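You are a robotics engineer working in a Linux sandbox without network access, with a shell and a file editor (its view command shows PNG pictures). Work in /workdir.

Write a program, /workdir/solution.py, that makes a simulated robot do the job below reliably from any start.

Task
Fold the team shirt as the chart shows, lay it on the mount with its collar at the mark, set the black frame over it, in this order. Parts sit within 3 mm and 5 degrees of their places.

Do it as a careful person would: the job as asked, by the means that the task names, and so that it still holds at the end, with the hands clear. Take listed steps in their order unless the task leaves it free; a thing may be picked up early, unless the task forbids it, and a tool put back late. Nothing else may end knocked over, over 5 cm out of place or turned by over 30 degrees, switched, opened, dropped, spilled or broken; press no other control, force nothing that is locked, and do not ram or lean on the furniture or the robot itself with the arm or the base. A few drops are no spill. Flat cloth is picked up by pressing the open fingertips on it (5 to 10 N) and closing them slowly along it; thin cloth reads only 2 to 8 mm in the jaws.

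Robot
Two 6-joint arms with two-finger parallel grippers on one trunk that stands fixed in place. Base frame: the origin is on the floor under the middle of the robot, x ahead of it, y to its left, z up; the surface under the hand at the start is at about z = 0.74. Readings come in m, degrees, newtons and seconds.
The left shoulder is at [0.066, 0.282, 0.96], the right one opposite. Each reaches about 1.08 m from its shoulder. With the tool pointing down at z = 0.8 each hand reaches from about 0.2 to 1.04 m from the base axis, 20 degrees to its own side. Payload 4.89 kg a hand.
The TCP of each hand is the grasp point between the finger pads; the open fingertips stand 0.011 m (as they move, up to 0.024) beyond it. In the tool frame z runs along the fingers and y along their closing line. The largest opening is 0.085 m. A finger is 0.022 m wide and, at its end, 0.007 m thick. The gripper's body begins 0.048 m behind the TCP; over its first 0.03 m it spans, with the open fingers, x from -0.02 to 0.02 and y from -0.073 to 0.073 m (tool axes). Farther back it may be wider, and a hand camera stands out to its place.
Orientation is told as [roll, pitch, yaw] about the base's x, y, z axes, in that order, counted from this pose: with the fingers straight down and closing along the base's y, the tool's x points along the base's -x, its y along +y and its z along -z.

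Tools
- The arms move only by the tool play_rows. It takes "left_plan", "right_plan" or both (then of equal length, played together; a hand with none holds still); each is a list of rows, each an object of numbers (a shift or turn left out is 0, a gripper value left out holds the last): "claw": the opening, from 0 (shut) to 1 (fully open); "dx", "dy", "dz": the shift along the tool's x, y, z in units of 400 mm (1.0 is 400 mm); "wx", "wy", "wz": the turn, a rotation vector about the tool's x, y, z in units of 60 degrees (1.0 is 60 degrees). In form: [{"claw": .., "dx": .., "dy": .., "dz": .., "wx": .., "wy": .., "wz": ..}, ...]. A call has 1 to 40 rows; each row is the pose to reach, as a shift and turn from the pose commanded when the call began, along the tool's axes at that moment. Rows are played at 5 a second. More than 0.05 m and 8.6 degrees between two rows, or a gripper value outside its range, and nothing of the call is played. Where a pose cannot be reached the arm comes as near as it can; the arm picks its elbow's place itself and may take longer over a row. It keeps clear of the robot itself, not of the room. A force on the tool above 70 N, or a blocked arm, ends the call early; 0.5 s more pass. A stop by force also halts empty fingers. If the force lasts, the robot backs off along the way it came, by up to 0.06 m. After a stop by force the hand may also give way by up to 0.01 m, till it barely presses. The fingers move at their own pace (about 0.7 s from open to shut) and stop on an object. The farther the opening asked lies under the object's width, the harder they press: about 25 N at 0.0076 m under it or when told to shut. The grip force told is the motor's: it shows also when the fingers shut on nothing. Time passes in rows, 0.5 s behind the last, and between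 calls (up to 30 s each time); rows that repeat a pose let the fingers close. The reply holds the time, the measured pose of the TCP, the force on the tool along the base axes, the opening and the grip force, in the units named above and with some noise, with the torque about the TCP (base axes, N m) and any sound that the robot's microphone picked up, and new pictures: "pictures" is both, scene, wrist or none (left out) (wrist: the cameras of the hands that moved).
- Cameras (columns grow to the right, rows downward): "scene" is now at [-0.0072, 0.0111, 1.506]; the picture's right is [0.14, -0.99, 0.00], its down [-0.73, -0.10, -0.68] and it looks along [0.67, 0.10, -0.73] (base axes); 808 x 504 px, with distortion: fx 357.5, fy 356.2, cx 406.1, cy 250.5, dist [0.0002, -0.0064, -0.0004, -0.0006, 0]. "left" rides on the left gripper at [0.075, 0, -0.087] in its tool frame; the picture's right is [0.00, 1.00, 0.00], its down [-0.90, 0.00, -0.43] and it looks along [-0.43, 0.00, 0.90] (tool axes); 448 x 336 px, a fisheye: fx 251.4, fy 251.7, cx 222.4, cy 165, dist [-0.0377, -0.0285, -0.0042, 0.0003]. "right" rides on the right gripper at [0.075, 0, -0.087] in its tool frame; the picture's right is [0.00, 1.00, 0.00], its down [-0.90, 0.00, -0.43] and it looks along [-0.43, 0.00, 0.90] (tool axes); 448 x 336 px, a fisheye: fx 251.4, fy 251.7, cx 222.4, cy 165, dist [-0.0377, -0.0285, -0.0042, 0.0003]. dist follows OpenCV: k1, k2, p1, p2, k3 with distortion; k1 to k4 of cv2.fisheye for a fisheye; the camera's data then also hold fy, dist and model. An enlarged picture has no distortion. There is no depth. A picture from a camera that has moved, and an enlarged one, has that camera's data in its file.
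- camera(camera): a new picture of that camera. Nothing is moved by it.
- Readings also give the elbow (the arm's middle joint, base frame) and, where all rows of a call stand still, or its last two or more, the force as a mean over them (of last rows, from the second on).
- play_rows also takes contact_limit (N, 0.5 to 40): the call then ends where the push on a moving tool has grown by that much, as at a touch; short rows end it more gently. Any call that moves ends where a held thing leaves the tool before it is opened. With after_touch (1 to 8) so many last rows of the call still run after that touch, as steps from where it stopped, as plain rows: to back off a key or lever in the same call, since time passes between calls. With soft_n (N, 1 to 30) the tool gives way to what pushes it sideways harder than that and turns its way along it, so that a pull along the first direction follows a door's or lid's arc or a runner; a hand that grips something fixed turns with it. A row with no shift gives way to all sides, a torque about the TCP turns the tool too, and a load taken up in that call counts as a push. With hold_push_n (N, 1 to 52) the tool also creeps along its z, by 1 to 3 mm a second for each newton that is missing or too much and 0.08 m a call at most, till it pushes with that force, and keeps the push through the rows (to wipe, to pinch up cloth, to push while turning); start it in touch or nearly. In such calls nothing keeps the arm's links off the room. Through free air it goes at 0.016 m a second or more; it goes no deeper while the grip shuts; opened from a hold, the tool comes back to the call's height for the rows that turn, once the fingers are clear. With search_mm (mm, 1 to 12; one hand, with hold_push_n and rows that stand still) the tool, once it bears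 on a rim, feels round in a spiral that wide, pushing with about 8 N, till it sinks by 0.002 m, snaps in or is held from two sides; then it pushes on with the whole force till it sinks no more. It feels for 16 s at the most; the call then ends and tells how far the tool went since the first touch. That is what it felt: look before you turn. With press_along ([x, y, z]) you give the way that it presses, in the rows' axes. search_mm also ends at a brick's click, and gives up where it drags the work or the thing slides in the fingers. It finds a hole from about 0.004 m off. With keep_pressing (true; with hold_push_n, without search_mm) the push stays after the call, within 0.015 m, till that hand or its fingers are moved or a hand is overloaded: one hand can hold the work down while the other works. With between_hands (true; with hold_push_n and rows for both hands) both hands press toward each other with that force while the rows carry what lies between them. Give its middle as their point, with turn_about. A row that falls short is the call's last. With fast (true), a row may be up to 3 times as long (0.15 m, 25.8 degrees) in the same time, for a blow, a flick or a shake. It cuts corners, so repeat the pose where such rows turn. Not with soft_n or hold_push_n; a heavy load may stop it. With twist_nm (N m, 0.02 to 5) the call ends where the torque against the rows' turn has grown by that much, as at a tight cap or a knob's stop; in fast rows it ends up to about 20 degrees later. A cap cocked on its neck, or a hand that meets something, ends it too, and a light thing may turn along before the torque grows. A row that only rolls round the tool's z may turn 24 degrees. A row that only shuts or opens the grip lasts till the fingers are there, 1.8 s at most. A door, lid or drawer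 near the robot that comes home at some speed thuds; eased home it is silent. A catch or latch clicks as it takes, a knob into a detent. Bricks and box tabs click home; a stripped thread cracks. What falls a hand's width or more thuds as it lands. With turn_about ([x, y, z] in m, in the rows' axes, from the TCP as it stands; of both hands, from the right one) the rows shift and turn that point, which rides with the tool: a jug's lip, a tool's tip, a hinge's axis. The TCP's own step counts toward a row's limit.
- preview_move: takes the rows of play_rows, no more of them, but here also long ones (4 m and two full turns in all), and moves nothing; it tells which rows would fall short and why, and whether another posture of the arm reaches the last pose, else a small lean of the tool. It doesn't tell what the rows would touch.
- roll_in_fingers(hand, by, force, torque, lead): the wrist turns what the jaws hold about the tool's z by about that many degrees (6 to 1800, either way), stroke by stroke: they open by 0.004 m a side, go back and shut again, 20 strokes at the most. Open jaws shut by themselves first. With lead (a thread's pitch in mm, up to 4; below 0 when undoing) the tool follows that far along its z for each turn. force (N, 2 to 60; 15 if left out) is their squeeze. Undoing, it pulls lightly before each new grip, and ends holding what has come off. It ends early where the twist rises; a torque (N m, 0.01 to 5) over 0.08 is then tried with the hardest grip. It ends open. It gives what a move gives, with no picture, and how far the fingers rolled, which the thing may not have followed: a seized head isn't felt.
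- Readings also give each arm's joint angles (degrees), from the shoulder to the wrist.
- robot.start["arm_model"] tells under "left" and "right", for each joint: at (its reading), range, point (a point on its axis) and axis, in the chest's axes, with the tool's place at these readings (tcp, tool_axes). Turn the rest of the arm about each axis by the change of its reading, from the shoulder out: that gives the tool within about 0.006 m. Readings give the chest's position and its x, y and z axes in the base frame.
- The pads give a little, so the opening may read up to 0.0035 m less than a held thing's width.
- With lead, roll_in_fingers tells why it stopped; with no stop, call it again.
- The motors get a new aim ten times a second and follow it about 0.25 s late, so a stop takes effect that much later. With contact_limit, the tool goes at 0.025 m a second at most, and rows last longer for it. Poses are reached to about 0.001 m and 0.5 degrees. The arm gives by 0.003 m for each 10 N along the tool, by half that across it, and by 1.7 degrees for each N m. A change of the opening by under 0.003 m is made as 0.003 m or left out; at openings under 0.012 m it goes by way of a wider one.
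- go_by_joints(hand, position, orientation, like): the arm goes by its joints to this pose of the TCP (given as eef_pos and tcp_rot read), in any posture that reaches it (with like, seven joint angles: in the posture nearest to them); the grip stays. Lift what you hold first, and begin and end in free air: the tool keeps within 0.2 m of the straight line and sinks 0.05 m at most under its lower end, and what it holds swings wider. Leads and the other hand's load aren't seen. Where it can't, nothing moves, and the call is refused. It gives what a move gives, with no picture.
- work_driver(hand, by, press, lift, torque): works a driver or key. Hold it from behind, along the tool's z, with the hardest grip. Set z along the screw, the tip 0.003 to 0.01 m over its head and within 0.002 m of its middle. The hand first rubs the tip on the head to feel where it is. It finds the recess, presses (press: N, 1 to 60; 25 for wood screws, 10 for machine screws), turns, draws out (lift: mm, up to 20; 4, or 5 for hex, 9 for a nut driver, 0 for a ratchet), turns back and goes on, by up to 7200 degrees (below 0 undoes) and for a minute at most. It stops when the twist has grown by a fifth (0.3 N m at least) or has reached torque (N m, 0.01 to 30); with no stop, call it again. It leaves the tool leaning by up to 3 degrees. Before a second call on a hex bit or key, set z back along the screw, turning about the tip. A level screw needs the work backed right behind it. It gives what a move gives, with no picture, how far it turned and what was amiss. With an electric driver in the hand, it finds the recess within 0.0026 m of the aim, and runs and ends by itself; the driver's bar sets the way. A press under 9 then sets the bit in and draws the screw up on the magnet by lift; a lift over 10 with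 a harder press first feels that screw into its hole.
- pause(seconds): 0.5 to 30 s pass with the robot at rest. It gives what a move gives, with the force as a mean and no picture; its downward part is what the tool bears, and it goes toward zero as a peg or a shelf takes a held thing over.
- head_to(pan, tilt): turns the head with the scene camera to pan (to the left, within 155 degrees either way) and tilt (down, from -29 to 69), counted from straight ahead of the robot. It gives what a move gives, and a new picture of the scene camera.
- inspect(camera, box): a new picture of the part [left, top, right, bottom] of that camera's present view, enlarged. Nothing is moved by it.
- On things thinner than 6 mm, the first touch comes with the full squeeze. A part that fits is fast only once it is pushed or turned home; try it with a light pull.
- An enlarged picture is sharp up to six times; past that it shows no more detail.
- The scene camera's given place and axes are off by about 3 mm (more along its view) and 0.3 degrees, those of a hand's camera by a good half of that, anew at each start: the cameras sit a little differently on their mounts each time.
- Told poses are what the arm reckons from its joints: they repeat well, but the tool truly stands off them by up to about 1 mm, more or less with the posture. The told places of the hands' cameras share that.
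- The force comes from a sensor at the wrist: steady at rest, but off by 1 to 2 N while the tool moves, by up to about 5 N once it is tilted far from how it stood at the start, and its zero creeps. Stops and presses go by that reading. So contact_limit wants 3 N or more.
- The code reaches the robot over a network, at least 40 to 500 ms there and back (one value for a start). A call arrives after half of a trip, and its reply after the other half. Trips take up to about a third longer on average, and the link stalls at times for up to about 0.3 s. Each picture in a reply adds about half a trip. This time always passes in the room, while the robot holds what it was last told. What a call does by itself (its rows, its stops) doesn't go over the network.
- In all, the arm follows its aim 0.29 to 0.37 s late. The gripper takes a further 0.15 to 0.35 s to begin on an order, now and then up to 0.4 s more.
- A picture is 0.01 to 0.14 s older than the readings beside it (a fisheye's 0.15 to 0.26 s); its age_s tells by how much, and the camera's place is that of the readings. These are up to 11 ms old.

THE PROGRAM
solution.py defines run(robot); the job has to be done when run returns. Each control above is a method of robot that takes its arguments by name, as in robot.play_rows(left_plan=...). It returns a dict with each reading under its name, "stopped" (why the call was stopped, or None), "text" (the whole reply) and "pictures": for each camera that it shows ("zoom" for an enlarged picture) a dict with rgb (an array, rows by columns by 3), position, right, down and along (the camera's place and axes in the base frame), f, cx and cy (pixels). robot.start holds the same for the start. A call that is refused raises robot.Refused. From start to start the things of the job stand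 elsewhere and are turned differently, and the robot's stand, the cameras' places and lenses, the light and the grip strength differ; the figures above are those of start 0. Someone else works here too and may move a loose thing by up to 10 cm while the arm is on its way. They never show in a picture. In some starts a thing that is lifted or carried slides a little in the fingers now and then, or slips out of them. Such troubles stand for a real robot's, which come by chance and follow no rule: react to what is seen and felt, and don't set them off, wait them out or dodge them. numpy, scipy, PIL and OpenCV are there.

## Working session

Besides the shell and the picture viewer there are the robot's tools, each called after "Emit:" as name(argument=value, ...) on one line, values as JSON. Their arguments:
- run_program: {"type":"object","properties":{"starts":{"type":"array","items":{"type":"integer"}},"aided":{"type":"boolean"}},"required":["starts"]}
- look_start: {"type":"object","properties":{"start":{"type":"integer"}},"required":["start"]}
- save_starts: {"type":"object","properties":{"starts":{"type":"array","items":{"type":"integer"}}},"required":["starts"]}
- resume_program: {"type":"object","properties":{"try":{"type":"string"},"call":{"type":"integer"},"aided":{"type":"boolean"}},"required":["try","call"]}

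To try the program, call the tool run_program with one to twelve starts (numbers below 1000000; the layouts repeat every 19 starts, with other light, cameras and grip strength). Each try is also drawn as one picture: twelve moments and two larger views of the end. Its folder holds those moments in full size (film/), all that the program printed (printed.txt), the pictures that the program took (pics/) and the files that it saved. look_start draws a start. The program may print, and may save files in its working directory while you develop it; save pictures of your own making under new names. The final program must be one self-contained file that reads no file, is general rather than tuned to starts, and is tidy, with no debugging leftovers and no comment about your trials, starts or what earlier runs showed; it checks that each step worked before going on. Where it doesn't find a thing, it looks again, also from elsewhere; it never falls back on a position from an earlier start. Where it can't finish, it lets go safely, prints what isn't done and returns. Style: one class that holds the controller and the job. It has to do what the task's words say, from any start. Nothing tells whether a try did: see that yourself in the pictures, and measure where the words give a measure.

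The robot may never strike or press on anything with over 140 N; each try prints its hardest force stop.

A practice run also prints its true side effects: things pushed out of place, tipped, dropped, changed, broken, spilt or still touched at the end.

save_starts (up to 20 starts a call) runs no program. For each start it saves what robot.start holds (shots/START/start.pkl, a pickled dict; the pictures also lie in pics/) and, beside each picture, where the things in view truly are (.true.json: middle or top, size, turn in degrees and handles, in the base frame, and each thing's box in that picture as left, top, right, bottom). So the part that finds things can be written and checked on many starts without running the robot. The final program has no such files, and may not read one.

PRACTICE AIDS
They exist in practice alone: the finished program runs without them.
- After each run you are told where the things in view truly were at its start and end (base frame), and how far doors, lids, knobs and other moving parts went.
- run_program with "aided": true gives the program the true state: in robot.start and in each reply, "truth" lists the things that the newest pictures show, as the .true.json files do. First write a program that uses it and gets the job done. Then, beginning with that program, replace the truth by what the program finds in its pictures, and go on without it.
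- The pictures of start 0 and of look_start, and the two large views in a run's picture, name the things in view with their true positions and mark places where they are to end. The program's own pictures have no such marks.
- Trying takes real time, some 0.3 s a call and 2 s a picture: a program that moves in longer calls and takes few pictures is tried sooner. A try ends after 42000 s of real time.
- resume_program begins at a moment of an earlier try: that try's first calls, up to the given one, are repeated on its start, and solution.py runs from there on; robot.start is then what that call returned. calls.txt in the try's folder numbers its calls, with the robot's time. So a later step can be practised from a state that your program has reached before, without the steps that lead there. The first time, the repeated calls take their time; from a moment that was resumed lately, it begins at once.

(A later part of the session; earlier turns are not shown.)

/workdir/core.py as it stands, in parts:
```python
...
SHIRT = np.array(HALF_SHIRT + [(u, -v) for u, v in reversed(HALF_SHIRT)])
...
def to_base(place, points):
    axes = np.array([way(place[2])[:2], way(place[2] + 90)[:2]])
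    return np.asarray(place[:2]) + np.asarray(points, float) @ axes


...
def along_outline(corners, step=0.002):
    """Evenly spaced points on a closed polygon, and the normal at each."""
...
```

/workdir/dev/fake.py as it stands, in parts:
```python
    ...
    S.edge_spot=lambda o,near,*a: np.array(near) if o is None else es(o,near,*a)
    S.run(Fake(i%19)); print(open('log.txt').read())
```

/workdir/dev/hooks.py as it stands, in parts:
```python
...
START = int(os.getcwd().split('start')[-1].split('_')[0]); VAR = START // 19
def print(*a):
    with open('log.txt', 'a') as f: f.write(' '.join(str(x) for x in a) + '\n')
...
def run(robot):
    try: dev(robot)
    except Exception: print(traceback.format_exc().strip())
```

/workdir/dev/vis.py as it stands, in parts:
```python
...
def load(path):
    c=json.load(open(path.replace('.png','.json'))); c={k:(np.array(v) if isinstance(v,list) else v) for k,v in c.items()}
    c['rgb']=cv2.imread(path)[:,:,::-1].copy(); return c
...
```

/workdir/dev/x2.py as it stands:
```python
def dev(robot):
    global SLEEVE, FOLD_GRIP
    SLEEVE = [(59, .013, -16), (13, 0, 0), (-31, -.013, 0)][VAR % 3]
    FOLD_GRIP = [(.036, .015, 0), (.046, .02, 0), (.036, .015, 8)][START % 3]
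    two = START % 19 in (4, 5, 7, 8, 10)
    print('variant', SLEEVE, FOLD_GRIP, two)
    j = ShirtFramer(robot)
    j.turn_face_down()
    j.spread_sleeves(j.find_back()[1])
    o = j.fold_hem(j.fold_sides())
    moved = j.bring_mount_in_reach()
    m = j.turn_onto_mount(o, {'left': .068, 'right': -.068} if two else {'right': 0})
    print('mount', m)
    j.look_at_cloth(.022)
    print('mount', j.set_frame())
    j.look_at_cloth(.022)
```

```bash
cd /workdir && python3 - <<'E'
t=open('dev/fake.py').read()
t=t.replace("    S.run(Fake","""    J=S.ShirtFramer; look=J.look_at_cloth; stage=[0]
    def lac(j,*a):
        o=look(j,*a)
        if not stage[0]: return o
        sh=np.r_[S.to_base(j.bench,(.455-np.clip(j.bench[0]-.49,0,.06),0)),j.bench[2]+180]; P=S.SHIRT.copy()
        if stage[0]==2: P[:,1]=np.maximum(P[:,1],-.09)
        if stage[0]>=3: P=np.array([(0,.09),(.44,.09),(.44,-.09),(0,-.09)])
        if stage[0]>=4: P[:,0]=np.maximum(P[:,0],.22)
        P=P[np.linalg.norm(P-np.roll(P,1,0),axis=1)>1e-4]
        return S.along_outline(S.to_base(sh,P),.001)[0]
    J.look_at_cloth=lac; lg=J.let_go
    def let_go(j,s): stage[0]+=1; lg(j,s)
    J.let_go=let_go
    import pickle; e,sh,F,M=pickle.load(open('/workdir/dev/lay.pkl','rb'))[i%19]; P={S.BOARD:M+(0,0,90),S.FRAME:F+(0,0,90)}
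    J.look_for=lambda j,b:P[b].copy(); S.refine_box=lambda p,b,pl,z:(P[b].copy(),1); df=J.drag_frame
    def drag(j,h,f,s,*a): df(j,h,f,s,*a); P[S.FRAME][:2]+=s
    J.drag_frame=drag; J.width=lambda j,h:.01
    S.run(Fake""")
open('dev/fake.py','w').write(t)
E
python3 dev/fake.py 57 | cut -c1-200 | sed 's/wall=[0-9]*//' | sed -n '14,200p' | awk 'NR%3==0' | cut -c1-170; for s in 62 79 80 96 102; do python3 dev/fake.py $s | tail -2 | cut -c1-100; done
```

```text
#15 play_rows travel<spread_sleeves<dev t=29.9  | l [0.5885,0.1199,0.8019] r[0.0,0.0,-92.8] F[0.0,0.0,0.0] w0.04 g0.0 | r [0.5776,-0.0999,0.8019] r[0.0,0.0,87.2] F[0.0,0.
#18 head_to views<look_at_cloth<lac t=36.7 
#21 play_rows travel<pinch<take t=44.5  | r [0.5849,0.2624,0.8211] r[0.0,-16.0,56.2] F[0.0,0.0,0.0] w0.028 g0.0
#24 play_rows grip<pinch<take t=47.8  | r [0.594,0.2563,0.7741] r[-0.0,-16.0,56.2] F[0.0,0.0,0.0] w0.002 g0.0
#27 play_rows travel<pinch<take t=55.5  | l [0.9129,0.1604,0.819] r[0.0,0.0,-2.8] F[0.0,0.0,0.0] w0.028 g0.0
#30 play_rows grip<pinch<take t=58.8  | l [0.9123,0.1495,0.772] r[0.0,0.0,-2.8] F[0.0,0.0,0.0] w0.002 g0.0
#33 play_rows let_go<let_go<fold_side t=64.1  | l [0.9033,0.0056,0.8186] r[0.0,-8.0,-2.8] F[0.0,0.0,0.0] w0.028 g0.0 | r [0.5778,-0.0714,0.8211] r[0.0,-16.0,-61.8] F[0.0,
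#36 inspect zoom<look_at_cloth<lac t=68.6 
#39 play_rows grip<pinch<take t=76.9  | l [0.56,-0.2414,0.8211] r[0.0,-16.0,-61.8] F[0.0,0.0,0.0] w0.028 g0.0
#42 play_rows carry<fold_side<fold_sides t=82.0  | l [0.5772,-0.122,0.8342] r[-0.0,-16.0,-12.7] F[0.0,0.0,0.0] w0.002 g0.0
#45 play_rows grip<pinch<take t=87.9  | r [0.8964,-0.1723,0.819] r[0.0,0.0,-2.8] F[0.0,0.0,0.0] w0.028 g0.0
#48 play_rows carry<fold_side<fold_sides t=93.8  | l [0.5849,0.0715,0.7901] r[0.0,-16.0,56.2] F[0.0,0.0,0.0] w0.002 g0.0 | r [0.9046,-0.0354,0.7782] r[-0.0,-4.0,-2.8] F[0
#51 play_rows travel<park<views t=100.3  | l [0.4,0.56,1.06] r[0.0,0.0,-0.0] F[0.0,0.0,0.0] w0.028 g0.0 | r [0.4,-0.56,1.06] r[-0.0,0.0,-0.0] F[0.0,0.0,0.0] w0.028 g0.0
#54 play_rows travel<park<pinch t=104.0  | l [0.4,0.56,1.06] r[0.0,0.0,-92.8] F[0.0,0.0,0.0] w0.028 g0.0 | r [0.4,-0.56,1.06] r[0.0,0.0,87.2] F[0.0,0.0,0.0] w0.028 g0.0
#57 play_rows pinch<take<fold_hem t=109.9  | l [0.9103,0.0675,0.7742] r[0.0,-4.0,-92.8] F[0.0,0.0,0.0] w0.028 g0.0 | r [0.9029,-0.0809,0.774] r[0.0,0.0,87.2] F[0.0,0.0,0.
#60 play_rows grip<let_go<let_go t=115.6  | l [0.5029,0.0891,0.786] r[0.0,0.0,-92.8] F[0.0,0.0,0.0] w0.028 g0.0 | r [0.4954,-0.0608,0.786] r[0.0,0.0,87.2] F[0.0,0.0,0.0] 
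#63 head_to views<look_at_cloth<lac t=120.8 
#66 play_rows grip<measure<locate t=125.0  | r [0.656,-0.415,1.036] r[0.0,0.0,-90.0] F[0.0,0.0,0.0] w0.085 g0.0
#69 play_rows travel<park<pinch t=134.1  | r [0.4,-0.56,1.06] r[0.0,0.0,82.7] F[0.0,0.0,0.0] w0.085 g0.0
#72 play_rows pinch<turn_onto_mount<dev t=139.8  | r [0.6889,-0.0032,0.778] r[0.0,0.0,82.7] F[0.0,0.0,0.0] w0.036 g0.0
#75 play_rows grip<let_go<let_go t=148.3  | r [0.5581,-0.4099,0.788] r[0.0,0.0,87.0] F[0.0,0.0,0.0] w0.028 g0.0
#77 play_rows travel<park<views t=153.5  | l [0.4,0.56,1.06] r[0.0,0.0,0.0] F[0.0,0.0,0.0] w0.028 g0.0 | r [0.4,-0.56,1.06] r[0.0,0.0,0.0] F[0.0,0.0,0.0] w0.028 g0.0
#80 play_rows travel<measure<locate t=157.0  | l [0.742,0.494,1.1] r[0.0,0.0,90.0] F[0.0,0.0,0.0] w0.028 g0.0
#83 play_rows grip<measure<locate t=164.5  | l [0.742,0.494,1.1] r[0.0,0.0,-90.0] F[0.0,0.0,0.0] w0.085 g0.0
#86 play_rows grip<clasp<drag_frame t=170.6  | l [0.7128,0.3373,0.831] r[0.0,0.0,18.0] F[0.0,0.0,0.0] w0.002 g0.0
#89 play_rows unclasp<drag_frame<drag t=176.9  | l [0.6244,-0.1367,0.881] r[0.0,0.0,18.0] F[0.0,0.0,0.0] w0.04499999999999999 g0.0
#92 play_rows travel<measure<locate t=187.2  | r [0.656,-0.415,1.036] r[0.0,0.0,90.0] F[0.0,0.0,0.0] w0.085 g0.0
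#95 play_rows grip<measure<locate t=194.7  | r [0.6536,0.02,1.1] r[0.0,0.0,-90.0] F[0.0,0.0,0.0] w0.085 g0.0
#98 play_rows travel<clasp<carry_frame t=204.6  | l [0.6674,0.1717,0.871] r[0.0,0.0,18.0] F[0.0,0.0,0.0] w0.04499999999999999 g0.0 | r [0.6398,-0.1317,0.871] r[0.0,0.0,18
#101 play_rows carry<carry_frame<set_frame t=214.5  | l [0.5193,-0.3478,0.896] r[0.0,0.0,87.0] F[0.0,0.0,0.0] w0.002 g0.0 | r [0.7927,-0.4822,0.896] r[0.0,0.0,87.0] F[0.0
#104 play_rows grip<unclasp<carry_frame t=218.0  | l [0.5193,-0.3478,0.835] r[0.0,0.0,87.0] F[0.0,0.0,0.0] w0.04499999999999999 g0.0 | r [0.7927,-0.4822,0.835] r[0.0,0.0,
#106 play_rows travel<park<views t=224.0  | l [0.4,0.56,1.06] r[0.0,0.0,-0.0] F[0.0,0.0,0.0] w0.04499999999999999 g0.0 | r [0.4,-0.56,1.06] r[0.0,0.0,0.0] F[0.0,0.0,0.0] 

#112 inspect zoom<look_at_cloth<lac t=246.0 wall=2

#108 inspect zoom<look_at_cloth<lac t=212.8 wall=2

#111 inspect zoom<look_at_cloth<lac t=231.5 wall=2

#110 inspect zoom<look_at_cloth<lac t=225.2 wall=2

#110 inspect zoom<look_at_cloth<lac t=229.4 wall=2
```

```bash
cd /workdir && cat >> dev/hooks.py <<'E'
_refine = refine_box
def refine_box(p, b, pl, z):
    r = _refine(p, b, pl, z); print('   BOX', b.name, p.get('model'), r[0], round(r[1], 2)); return r
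E
./mk x2 && python3 dev/fake.py 62 | tail -2 | cut -c1-80
```

```text
#112 inspect zoom<look_at_cloth<lac t=246.0 wall=2
```

Emit:
run_program(starts=[57,68,62,69,76,79,80,91,95,96,102,113], aided=true)

```text
start 57: the program ran to its end; ended at 160 s after 60 calls; force stops 0; side effects: none; picture: runs/012_start57/film.png
truly, at the start (base frame, m): red team shirt middle [0.732, 0.012, 0.742], its own corners (two of the hem, then the upper outer ends) [[0.499, 0.178, 0.742], [0.5, -0.155, 0.742], [0.847, -0.24, 0.743], [0.845, 0.265, 0.743]], the middle of its top edge [0.934, 0.013, 0.742], 100% lying open; black box frame middle [0.742, 0.494, 0.78], turned -162.0 degrees; shirt mount middle [0.656, -0.415, 0.748], turned -93.0 degrees
truly, at the end (base frame, m): red team shirt middle [0.684, -0.009, 0.748], its own corners (two of the hem, then the upper outer ends) [[0.919, -0.002, 0.756], [0.901, -0.037, 0.753], [0.571, 0.031, 0.762], [0.571, -0.032, 0.766]], the middle of its top edge [0.485, 0.022, 0.742], 50% lying open; black box frame middle [0.742, 0.494, 0.78], turned -162.0 degrees; shirt chart middle [1.016, -0.369, 0.873], turned -91.0 degrees; shirt mount middle [0.656, -0.415, 0.748], turned -93.0 degrees

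start 68: the program ran to its end; ended at 132 s after 48 calls; force stops 0; side effects: team shirt is still touched; picture: runs/012_start68/film.png
truly, at the start (base frame, m): red team shirt middle [0.834, -0.197, 0.742], its own corners (two of the hem, then the upper outer ends) [[0.61, -0.02, 0.742], [0.595, -0.352, 0.742], [0.937, -0.454, 0.743], [0.96, 0.05, 0.743]], the middle of its top edge [1.037, -0.206, 0.742], 100% lying open; black box frame middle [0.825, 0.265, 0.78], turned 164.0 degrees; shirt mount middle [0.738, -0.62, 0.748], turned -96.0 degrees
truly, at the end (base frame, m): red team shirt middle [0.723, -0.229, 0.748], its own corners (two of the hem, then the upper outer ends) [[0.95, -0.191, 0.758], [0.928, -0.374, 0.757], [0.611, -0.326, 0.81], [0.628, -0.246, 0.763]], the middle of its top edge [0.539, -0.183, 0.72], 68% lying open; black box frame middle [0.825, 0.265, 0.78], turned 164.0 degrees; shirt chart middle [1.089, -0.611, 0.873], turned -98.0 degrees; shirt mount middle [0.738, -0.62, 0.748], turned -96.0 degrees

start 62: the program ran to its end; ended at 234 s after 83 calls; force stops 0; side effects: team shirt is still touched; picture: runs/012_start62/film.png
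truly, at the start (base frame, m): red team shirt middle [0.763, 0.083, 0.742], its own corners (two of the hem, then the upper outer ends) [[0.52, 0.232, 0.742], [0.544, -0.1, 0.742], [0.896, -0.161, 0.743], [0.86, 0.343, 0.743]], the middle of its top edge [0.966, 0.097, 0.742], 100% lying open; black box frame middle [0.736, 0.557, 0.78], turned -51.0 degrees; shirt mount middle [0.717, -0.348, 0.748], turned -89.0 degrees
truly, at the end (base frame, m): red team shirt middle [0.627, 0.047, 0.752], its own corners (two of the hem, then the upper outer ends) [[0.516, 0.074, 0.742], [0.506, -0.005, 0.743], [0.601, 0.084, 0.764], [0.607, -0.017, 0.752]], the middle of its top edge [0.529, 0.069, 0.742], 24% lying open; black box frame middle [0.736, 0.557, 0.78], turned -51.0 degrees; shirt mount middle [0.717, -0.348, 0.748], turned -89.0 degrees; shirt chart middle [1.066, -0.276, 0.873], turned -87.0 degrees

start 69: the program ran to its end; ended at 312 s after 119 calls; force stops 0; side effects: none; picture: runs/012_start69/film.png
truly, at the start (base frame, m): red team shirt middle [0.823, -0.032, 0.742], its own corners (two of the hem, then the upper outer ends) [[0.573, 0.108, 0.742], [0.611, -0.223, 0.742], [0.965, -0.269, 0.743], [0.908, 0.232, 0.743]], the middle of its top edge [1.024, -0.009, 0.742], 100% lying open; black box frame middle [0.821, 0.475, 0.78], turned -50.0 degrees
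truly, at the end (base frame, m): red team shirt middle [0.786, -0.424, 0.775], its own corners (two of the hem, then the upper outer ends) [[0.883, -0.372, 0.758], [0.856, -0.438, 0.761], [0.825, -0.361, 0.784], [0.826, -0.449, 0.776]], the middle of its top edge [0.896, -0.441, 0.769], 25% lying open; black box frame middle [0.761, 0.022, 0.78], turned -50.0 degrees

start 76: the program ran to its end; ended at 327 s after 125 calls; force stops 0; side effects: none; picture: runs/012_start76/film.png
truly, at the start (base frame, m): red team shirt middle [0.732, 0.012, 0.742], its own corners (two of the hem, then the upper outer ends) [[0.499, 0.178, 0.742], [0.5, -0.155, 0.742], [0.847, -0.24, 0.743], [0.845, 0.265, 0.743]], the middle of its top edge [0.934, 0.013, 0.742], 100% lying open; black box frame middle [0.742, 0.494, 0.78], turned -162.0 degrees; shirt mount middle [0.656, -0.415, 0.748], turned -93.0 degrees; shirt chart middle [1.016, -0.369, 0.873], turned -91.0 degrees
truly, at the end (base frame, m): red team shirt middle [0.609, -0.406, 0.775], its own corners (two of the hem, then the upper outer ends) [[0.682, -0.357, 0.758], [0.71, -0.445, 0.761], [0.621, -0.336, 0.779], [0.631, -0.397, 0.78]], the middle of its top edge [0.727, -0.435, 0.762], 22% lying open; black box frame middle [0.656, -0.415, 0.788], turned -93.0 degrees; shirt mount middle [0.656, -0.415, 0.748], turned -93.0 degrees

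start 79: the program ran to its end; ended at 330 s after 126 calls; force stops 0; side effects: none; picture: runs/012_start79/film.png
truly, at the start (base frame, m): red team shirt middle [0.712, 0.017, 0.742], its own corners (two of the hem, then the upper outer ends) [[0.481, 0.186, 0.742], [0.478, -0.147, 0.742], [0.824, -0.236, 0.743], [0.829, 0.269, 0.743]], the middle of its top edge [0.914, 0.016, 0.742], 100% lying open; black box frame middle [0.698, 0.441, 0.78], turned 83.0 degrees; shirt mount middle [0.631, -0.409, 0.748], turned -94.0 degrees
truly, at the end (base frame, m): red team shirt middle [0.58, -0.402, 0.77], its own corners (two of the hem, then the upper outer ends) [[0.659, -0.384, 0.759], [0.675, -0.489, 0.771], [0.593, -0.342, 0.766], [0.621, -0.455, 0.771]], the middle of its top edge [0.691, -0.396, 0.76], 25% lying open; black box frame middle [0.647, -0.432, 0.802], turned 177.0 degrees; shirt mount middle [0.631, -0.409, 0.748], turned -94.0 degrees
truly, parts that move: white mailer left inner wall turns from 90 (shut) to 0 (open) degrees: -0 at the start, -0 to -0 on the way, -0 at the end; white mailer left back ear turns from 90 (shut) to 0 (open) degrees: 0 at the start, 0 to 0 on the way, 0 at the end

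start 80: the program ran to its end; ended at 220 s after 84 calls; force stops 0; side effects: team shirt is still touched; picture: runs/012_start80/film.png
truly, at the start (base frame, m): red team shirt middle [0.753, 0.114, 0.742], its own corners (two of the hem, then the upper outer ends) [[0.497, 0.239, 0.742], [0.553, -0.089, 0.742], [0.909, -0.116, 0.743], [0.824, 0.382, 0.743]], the middle of its top edge [0.953, 0.148, 0.742], 100% lying open; black box frame middle [0.629, 0.537, 0.78], turned -80.0 degrees; shirt mount middle [0.749, -0.32, 0.748], turned -83.0 degrees; shirt chart middle [1.097, -0.236, 0.873], turned -82.0 degrees
truly, at the end (base frame, m): red team shirt middle [0.714, -0.116, 0.932], its own corners (two of the hem, then the upper outer ends) [[0.695, -0.075, 0.81], [0.715, -0.188, 0.816], [0.703, -0.07, 0.913], [0.73, -0.165, 0.917]], the middle of its top edge [0.725, -0.11, 0.826], 8% lying open; black box frame middle [0.629, 0.537, 0.78], turned -80.0 degrees; shirt mount middle [0.749, -0.32, 0.748], turned -83.0 degrees; shirt chart middle [1.097, -0.236, 0.873], turned -82.0 degrees

start 91: the program ran to its end; ended at 239 s after 90 calls; force stops 0; side effects: team shirt is still touched; picture: runs/012_start91/film.png
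truly, at the start (base frame, m): red team shirt middle [0.83, 0.134, 0.742], its own corners (two of the hem, then the upper outer ends) [[0.573, 0.259, 0.742], [0.63, -0.069, 0.742], [0.986, -0.095, 0.743], [0.9, 0.402, 0.743]], the middle of its top edge [1.03, 0.168, 0.742], 100% lying open; black box frame middle [0.694, 0.605, 0.78], turned -160.0 degrees
truly, at the end (base frame, m): red team shirt middle [0.926, -0.303, 0.941], its own corners (two of the hem, then the upper outer ends) [[0.891, -0.325, 0.824], [0.906, -0.347, 0.839], [0.924, -0.277, 0.913], [0.959, -0.334, 0.931]], the middle of its top edge [0.889, -0.337, 0.842], 10% lying open; black box frame middle [0.694, 0.605, 0.78], turned -160.0 degrees; shirt mount middle [0.826, -0.3, 0.748], turned -83.0 degrees; shirt chart middle [1.164, -0.187, 0.873], turned -83.0 degrees

start 95: the program ran to its end; ended at 305 s after 119 calls; force stops 0; side effects: none; picture: runs/012_start95/film.png
truly, at the start (base frame, m): red team shirt middle [0.732, 0.012, 0.742], its own corners (two of the hem, then the upper outer ends) [[0.499, 0.178, 0.742], [0.5, -0.155, 0.742], [0.847, -0.24, 0.743], [0.845, 0.265, 0.743]], the middle of its top edge [0.934, 0.013, 0.742], 100% lying open; black box frame middle [0.742, 0.494, 0.78], turned -162.0 degrees; shirt mount middle [0.656, -0.415, 0.748], turned -93.0 degrees
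truly, at the end (base frame, m): red team shirt middle [0.62, -0.407, 0.773], its own corners (two of the hem, then the upper outer ends) [[0.73, -0.403, 0.764], [0.71, -0.481, 0.763], [0.629, -0.347, 0.775], [0.685, -0.418, 0.784]], the middle of its top edge [0.719, -0.441, 0.76], 26% lying open; black box frame middle [0.646, 0.02, 0.78], turned -162.0 degrees; shirt mount middle [0.656, -0.415, 0.748], turned -93.0 degrees; shirt chart middle [1.016, -0.369, 0.873], turned -91.0 degrees

start 96: the program ran to its end; ended at 314 s after 114 calls; force stops 0; side effects: none; picture: runs/012_start96/film.png
truly, at the start (base frame, m): red team shirt middle [0.781, -0.074, 0.742], its own corners (two of the hem, then the upper outer ends) [[0.557, 0.103, 0.742], [0.542, -0.23, 0.742], [0.885, -0.331, 0.743], [0.907, 0.173, 0.743]], the middle of its top edge [0.983, -0.083, 0.742], 100% lying open; black box frame middle [0.775, 0.411, 0.78], turned -169.0 degrees; shirt mount middle [0.686, -0.497, 0.748], turned -95.0 degrees; shirt chart middle [1.045, -0.481, 0.873], turned -95.0 degrees
truly, at the end (base frame, m): red team shirt middle [0.671, -0.505, 0.772], its own corners (two of the hem, then the upper outer ends) [[0.732, -0.391, 0.766], [0.743, -0.535, 0.758], [0.778, -0.61, 0.757], [0.696, -0.537, 0.79]], the middle of its top edge [0.755, -0.476, 0.759], 31% lying open; black box frame middle [0.715, 0.019, 0.78], turned -169.0 degrees

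start 102: the program ran to its end; ended at 200 s after 83 calls; force stops 0; side effects: team shirt is still touched; picture: runs/012_start102/film.png
truly, at the start (base frame, m): red team shirt middle [0.725, 0.11, 0.742], its own corners (two of the hem, then the upper outer ends) [[0.469, 0.235, 0.742], [0.525, -0.093, 0.742], [0.881, -0.119, 0.743], [0.796, 0.378, 0.743]], the middle of its top edge [0.925, 0.144, 0.742], 100% lying open; black box frame middle [0.605, 0.569, 0.78], turned -118.0 degrees; shirt mount middle [0.722, -0.323, 0.748], turned -83.0 degrees
truly, at the end (base frame, m): red team shirt middle [0.677, -0.123, 0.936], its own corners (two of the hem, then the upper outer ends) [[0.634, -0.092, 0.821], [0.683, -0.175, 0.824], [0.645, -0.071, 0.922], [0.687, -0.156, 0.926]], the middle of its top edge [0.676, -0.108, 0.824], 9% lying open; black box frame middle [0.605, 0.569, 0.78], turned -118.0 degrees; shirt mount middle [0.722, -0.323, 0.748], turned -83.0 degrees; shirt chart middle [1.059, -0.218, 0.873], turned -87.0 degrees

start 113: the program ran to its end; ended at 104 s after 40 calls; force stops 0; side effects: none; picture: runs/012_start113/film.png
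truly, at the start (base frame, m): red team shirt middle [0.748, -0.091, 0.742], its own corners (two of the hem, then the upper outer ends) [[0.512, 0.071, 0.742], [0.52, -0.262, 0.742], [0.868, -0.34, 0.743], [0.856, 0.164, 0.743]], the middle of its top edge [0.95, -0.086, 0.742], 100% lying open; black box frame middle [0.662, 0.394, 0.78], turned -14.0 degrees; shirt mount middle [0.741, -0.499, 0.748], turned -88.0 degrees
truly, at the end (base frame, m): red team shirt middle [0.732, -0.12, 0.744], its own corners (two of the hem, then the upper outer ends) [[0.956, -0.047, 0.751], [0.966, -0.238, 0.748], [0.625, -0.336, 0.746], [0.633, -0.169, 0.758]], the middle of its top edge [0.528, -0.091, 0.742], 76% lying open; black box frame middle [0.662, 0.394, 0.78], turned -14.0 degrees
```

```bash
cd /workdir; for d in runs/012_*; do echo "== $d $(head -1 $d/log.txt)"; grep -E 'ODD|STOP' $d/log.txt | cut -c1-260; grep '^#' $d/log.txt | tail -1 | cut -c1-240; grep -v '^#' $d/log.txt | tail -1 | cut -c1-100; done
```

```text
== runs/012_start102 variant (-31, -0.013, 0) (0.036, 0.015, 0) True
#83 play_rows carry<turn_onto_mount<dev t=199.9 wall=2292 ODD ['left hand out of reach,approached as far as the arm can:row 21 (row 21: joint 3 at its end (1 is at the shoulder); short by 0.008 m and '] | l [0.6768,-0.0537,1.0374] r[-0.8,22.6,1.9] F[1.1,-12.5,
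#83 play_rows carry<turn_onto_mount<dev t=199.9 wall=2292 ODD ['left hand out of reach,approached as far as the arm can:row 21 (row 21: joint 3 at its end (1 is at the shoulder); short by 0.008 m and '] | l [0.6768,-0.0537,1.0374] r[-0.8,22
RuntimeError: the hands lost their hold
== runs/012_start113 variant (-31, -0.013, 0) (0.036, 0.015, 8) False
#40 inspect zoom<look_at_cloth<fold_sides t=None wall=1498
RuntimeError: the cloth lies out of reach
== runs/012_start57 variant (59, 0.013, -16) (0.036, 0.015, 0) False
#60 play_rows grip<pinch<take t=159.5 wall=1817 | l [0.9506,0.0572,0.8213] r[-0.4,-28.0,-83.7] F[-0.1,1.2,0.0] w0.0281 g0.0 | r [0.9242,-0.0818,0.8224] r[-0.2,-12.1,88.6] F[-0.2,-0.7,-1.2] w0.0277 g0.1
RuntimeError: no hold on the cloth
== runs/012_start62 variant (59, 0.013, -16) (0.036, 0.015, 8) True
#83 play_rows grip<pinch<turn_onto_mount t=233.3 wall=2691 | r [0.7045,-0.0175,0.7717] r[7.7,-0.4,92.7] F[0.5,0.7,8.3] w0.0064 g30.3
TypeError: 'NoneType' object is not subscriptable
== runs/012_start68 variant (59, 0.013, -16) (0.036, 0.015, 8) False
#48 play_rows travel<pinch<take t=132.3 wall=1499 ODD ['right hand out of reach,approached as far as the arm can:row 15 (row 15: the arm would meet the other arm; short by 0.008 m and 0.0 degre'] | r [0.9279,-0.3735,0.8898] r[-0.2,0.1,-4.2] F[1.1,0.9,-0.5] w0.
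#48 play_rows travel<pinch<take t=132.3 wall=1499 ODD ['right hand out of reach,approached as far as the arm can:row 15 (row 15: the arm would meet the other arm; short by 0.008 m and 0.0 degre'] | r [0.9279,-0.3735,0.8898] r[-0.2,0.1,-4.2]
RuntimeError: an arm did not get to its place
== runs/012_start69 variant (59, 0.013, -16) (0.036, 0.015, 0) False
#119 play_rows grip<measure<locate t=311.8 wall=2528 | r [0.7558,0.0115,1.1013] r[0.2,0.1,-89.7] F[-0.6,-0.1,-0.4] w0.0849 g0.0
RuntimeError: the frame is not where the head sees it
== runs/012_start76 variant (13, 0, 0) (0.046, 0.02, 0) False
#119 play_rows carry_frame<set_frame<dev t=313.0 wall=2535 STOP stopped in row 5 (right hand): the force on the tool changed by as much as was asked; the commanded pose now lies on the row's line,as far along as t ODD ['stopped in row 5 (right hand):the force 
#125 head_to views<look_at_cloth<dev t=327.2 wall=2563
RuntimeError: the shirt is not to be seen
== runs/012_start79 variant (13, 0, 0) (0.046, 0.02, 0) False
#120 play_rows carry_frame<set_frame<dev t=316.2 wall=3143 STOP stopped in row 3 (right hand): the force on the tool changed by as much as was asked; the commanded pose now lies on the row's line,as far along as t ODD ['stopped in row 3 (right hand):the force 
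#126 head_to views<look_at_cloth<dev t=330.0 wall=3196
RuntimeError: the shirt is not to be seen
== runs/012_start80 variant (13, 0, 0) (0.036, 0.015, 8) True
#84 play_rows carry<turn_onto_mount<dev t=220.3 wall=2832 ODD ['left hand out of reach,approached as far as the arm can:row 22 (row 22: joint 3 at its end (1 is at the shoulder); short by 0.018 m and '] | l [0.6956,-0.0371,1.0385] r[-1.2,21.7,5.0] F[1.9,-16.1,
#84 play_rows carry<turn_onto_mount<dev t=220.3 wall=2832 ODD ['left hand out of reach,approached as far as the arm can:row 22 (row 22: joint 3 at its end (1 is at the shoulder); short by 0.018 m and '] | l [0.6956,-0.0371,1.0385] r[-1.2,21
RuntimeError: the hands lost their hold
== runs/012_start91 variant (13, 0, 0) (0.046, 0.02, 0) False
#59 play_rows slide<fold_hem<dev t=153.2 wall=1991 STOP stopped in row 4 (left hand): the force on the tool changed by as much as was asked; the commanded pose now lies on the row's line,as far along as th ODD ['stopped in row 4 (left hand):the force on the to
#60 play_rows slide<fold_hem<dev t=155.7 wall=2026 STOP stopped in row 5 (right hand): the force on the tool changed by as much as was asked; the commanded pose now lies on the row's line,as far along as t ODD ['stopped in row 5 (right hand):the force on the t
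#90 play_rows carry<turn_onto_mount<dev t=238.8 wall=3092 ODD ['right hand out of reach,approached as far as the arm can:row 20 (row 20: joint 3 at its end (1 is at the shoulder); short by 0.002 m and '] | r [0.9226,-0.2789,1.0356] r[-0.5,32.5,100.7] F[0.7,-0.
#90 play_rows carry<turn_onto_mount<dev t=238.8 wall=3092 ODD ['right hand out of reach,approached as far as the arm can:row 20 (row 20: joint 3 at its end (1 is at the shoulder); short by 0.002 m and '] | r [0.9226,-0.2789,1.0356] r[-0.5,3
RuntimeError: the hands lost their hold
== runs/012_start95 variant (-31, -0.013, 0) (0.036, 0.015, 8) False
#119 play_rows grip<measure<locate t=305.3 wall=2910 | r [0.6715,-0.444,1.0359] r[0.0,-0.3,89.6] F[-0.6,0.5,0.1] w0.0851 g0.0
RuntimeError: the mount is not where the head sees it
== runs/012_start96 variant (-31, -0.013, 0) (0.036, 0.015, 0) False
#114 play_rows grip<measure<locate t=313.3 wall=2926 | r [0.7784,0.0399,1.0378] r[0.1,0.0,-89.9] F[0.5,-0.3,-0.2] w0.0851 g0.1
RuntimeError: the mount is not where the head sees it
```

```bash
cd /workdir && python3 dev/ov.py 5 12:57:3:2 12:57:4:2 12:62:3:2 12:62:4:2 12:62:5:2 12:76:3:2 12:76:4:2 12:76:5:2 12:80:4:2 12:80:5:2 12:95:3:2 12:95:4:2 12:95:5:2 12:102:4:2 12:102:5:2
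```

```text
(no output)
```

View /tmp/m.png

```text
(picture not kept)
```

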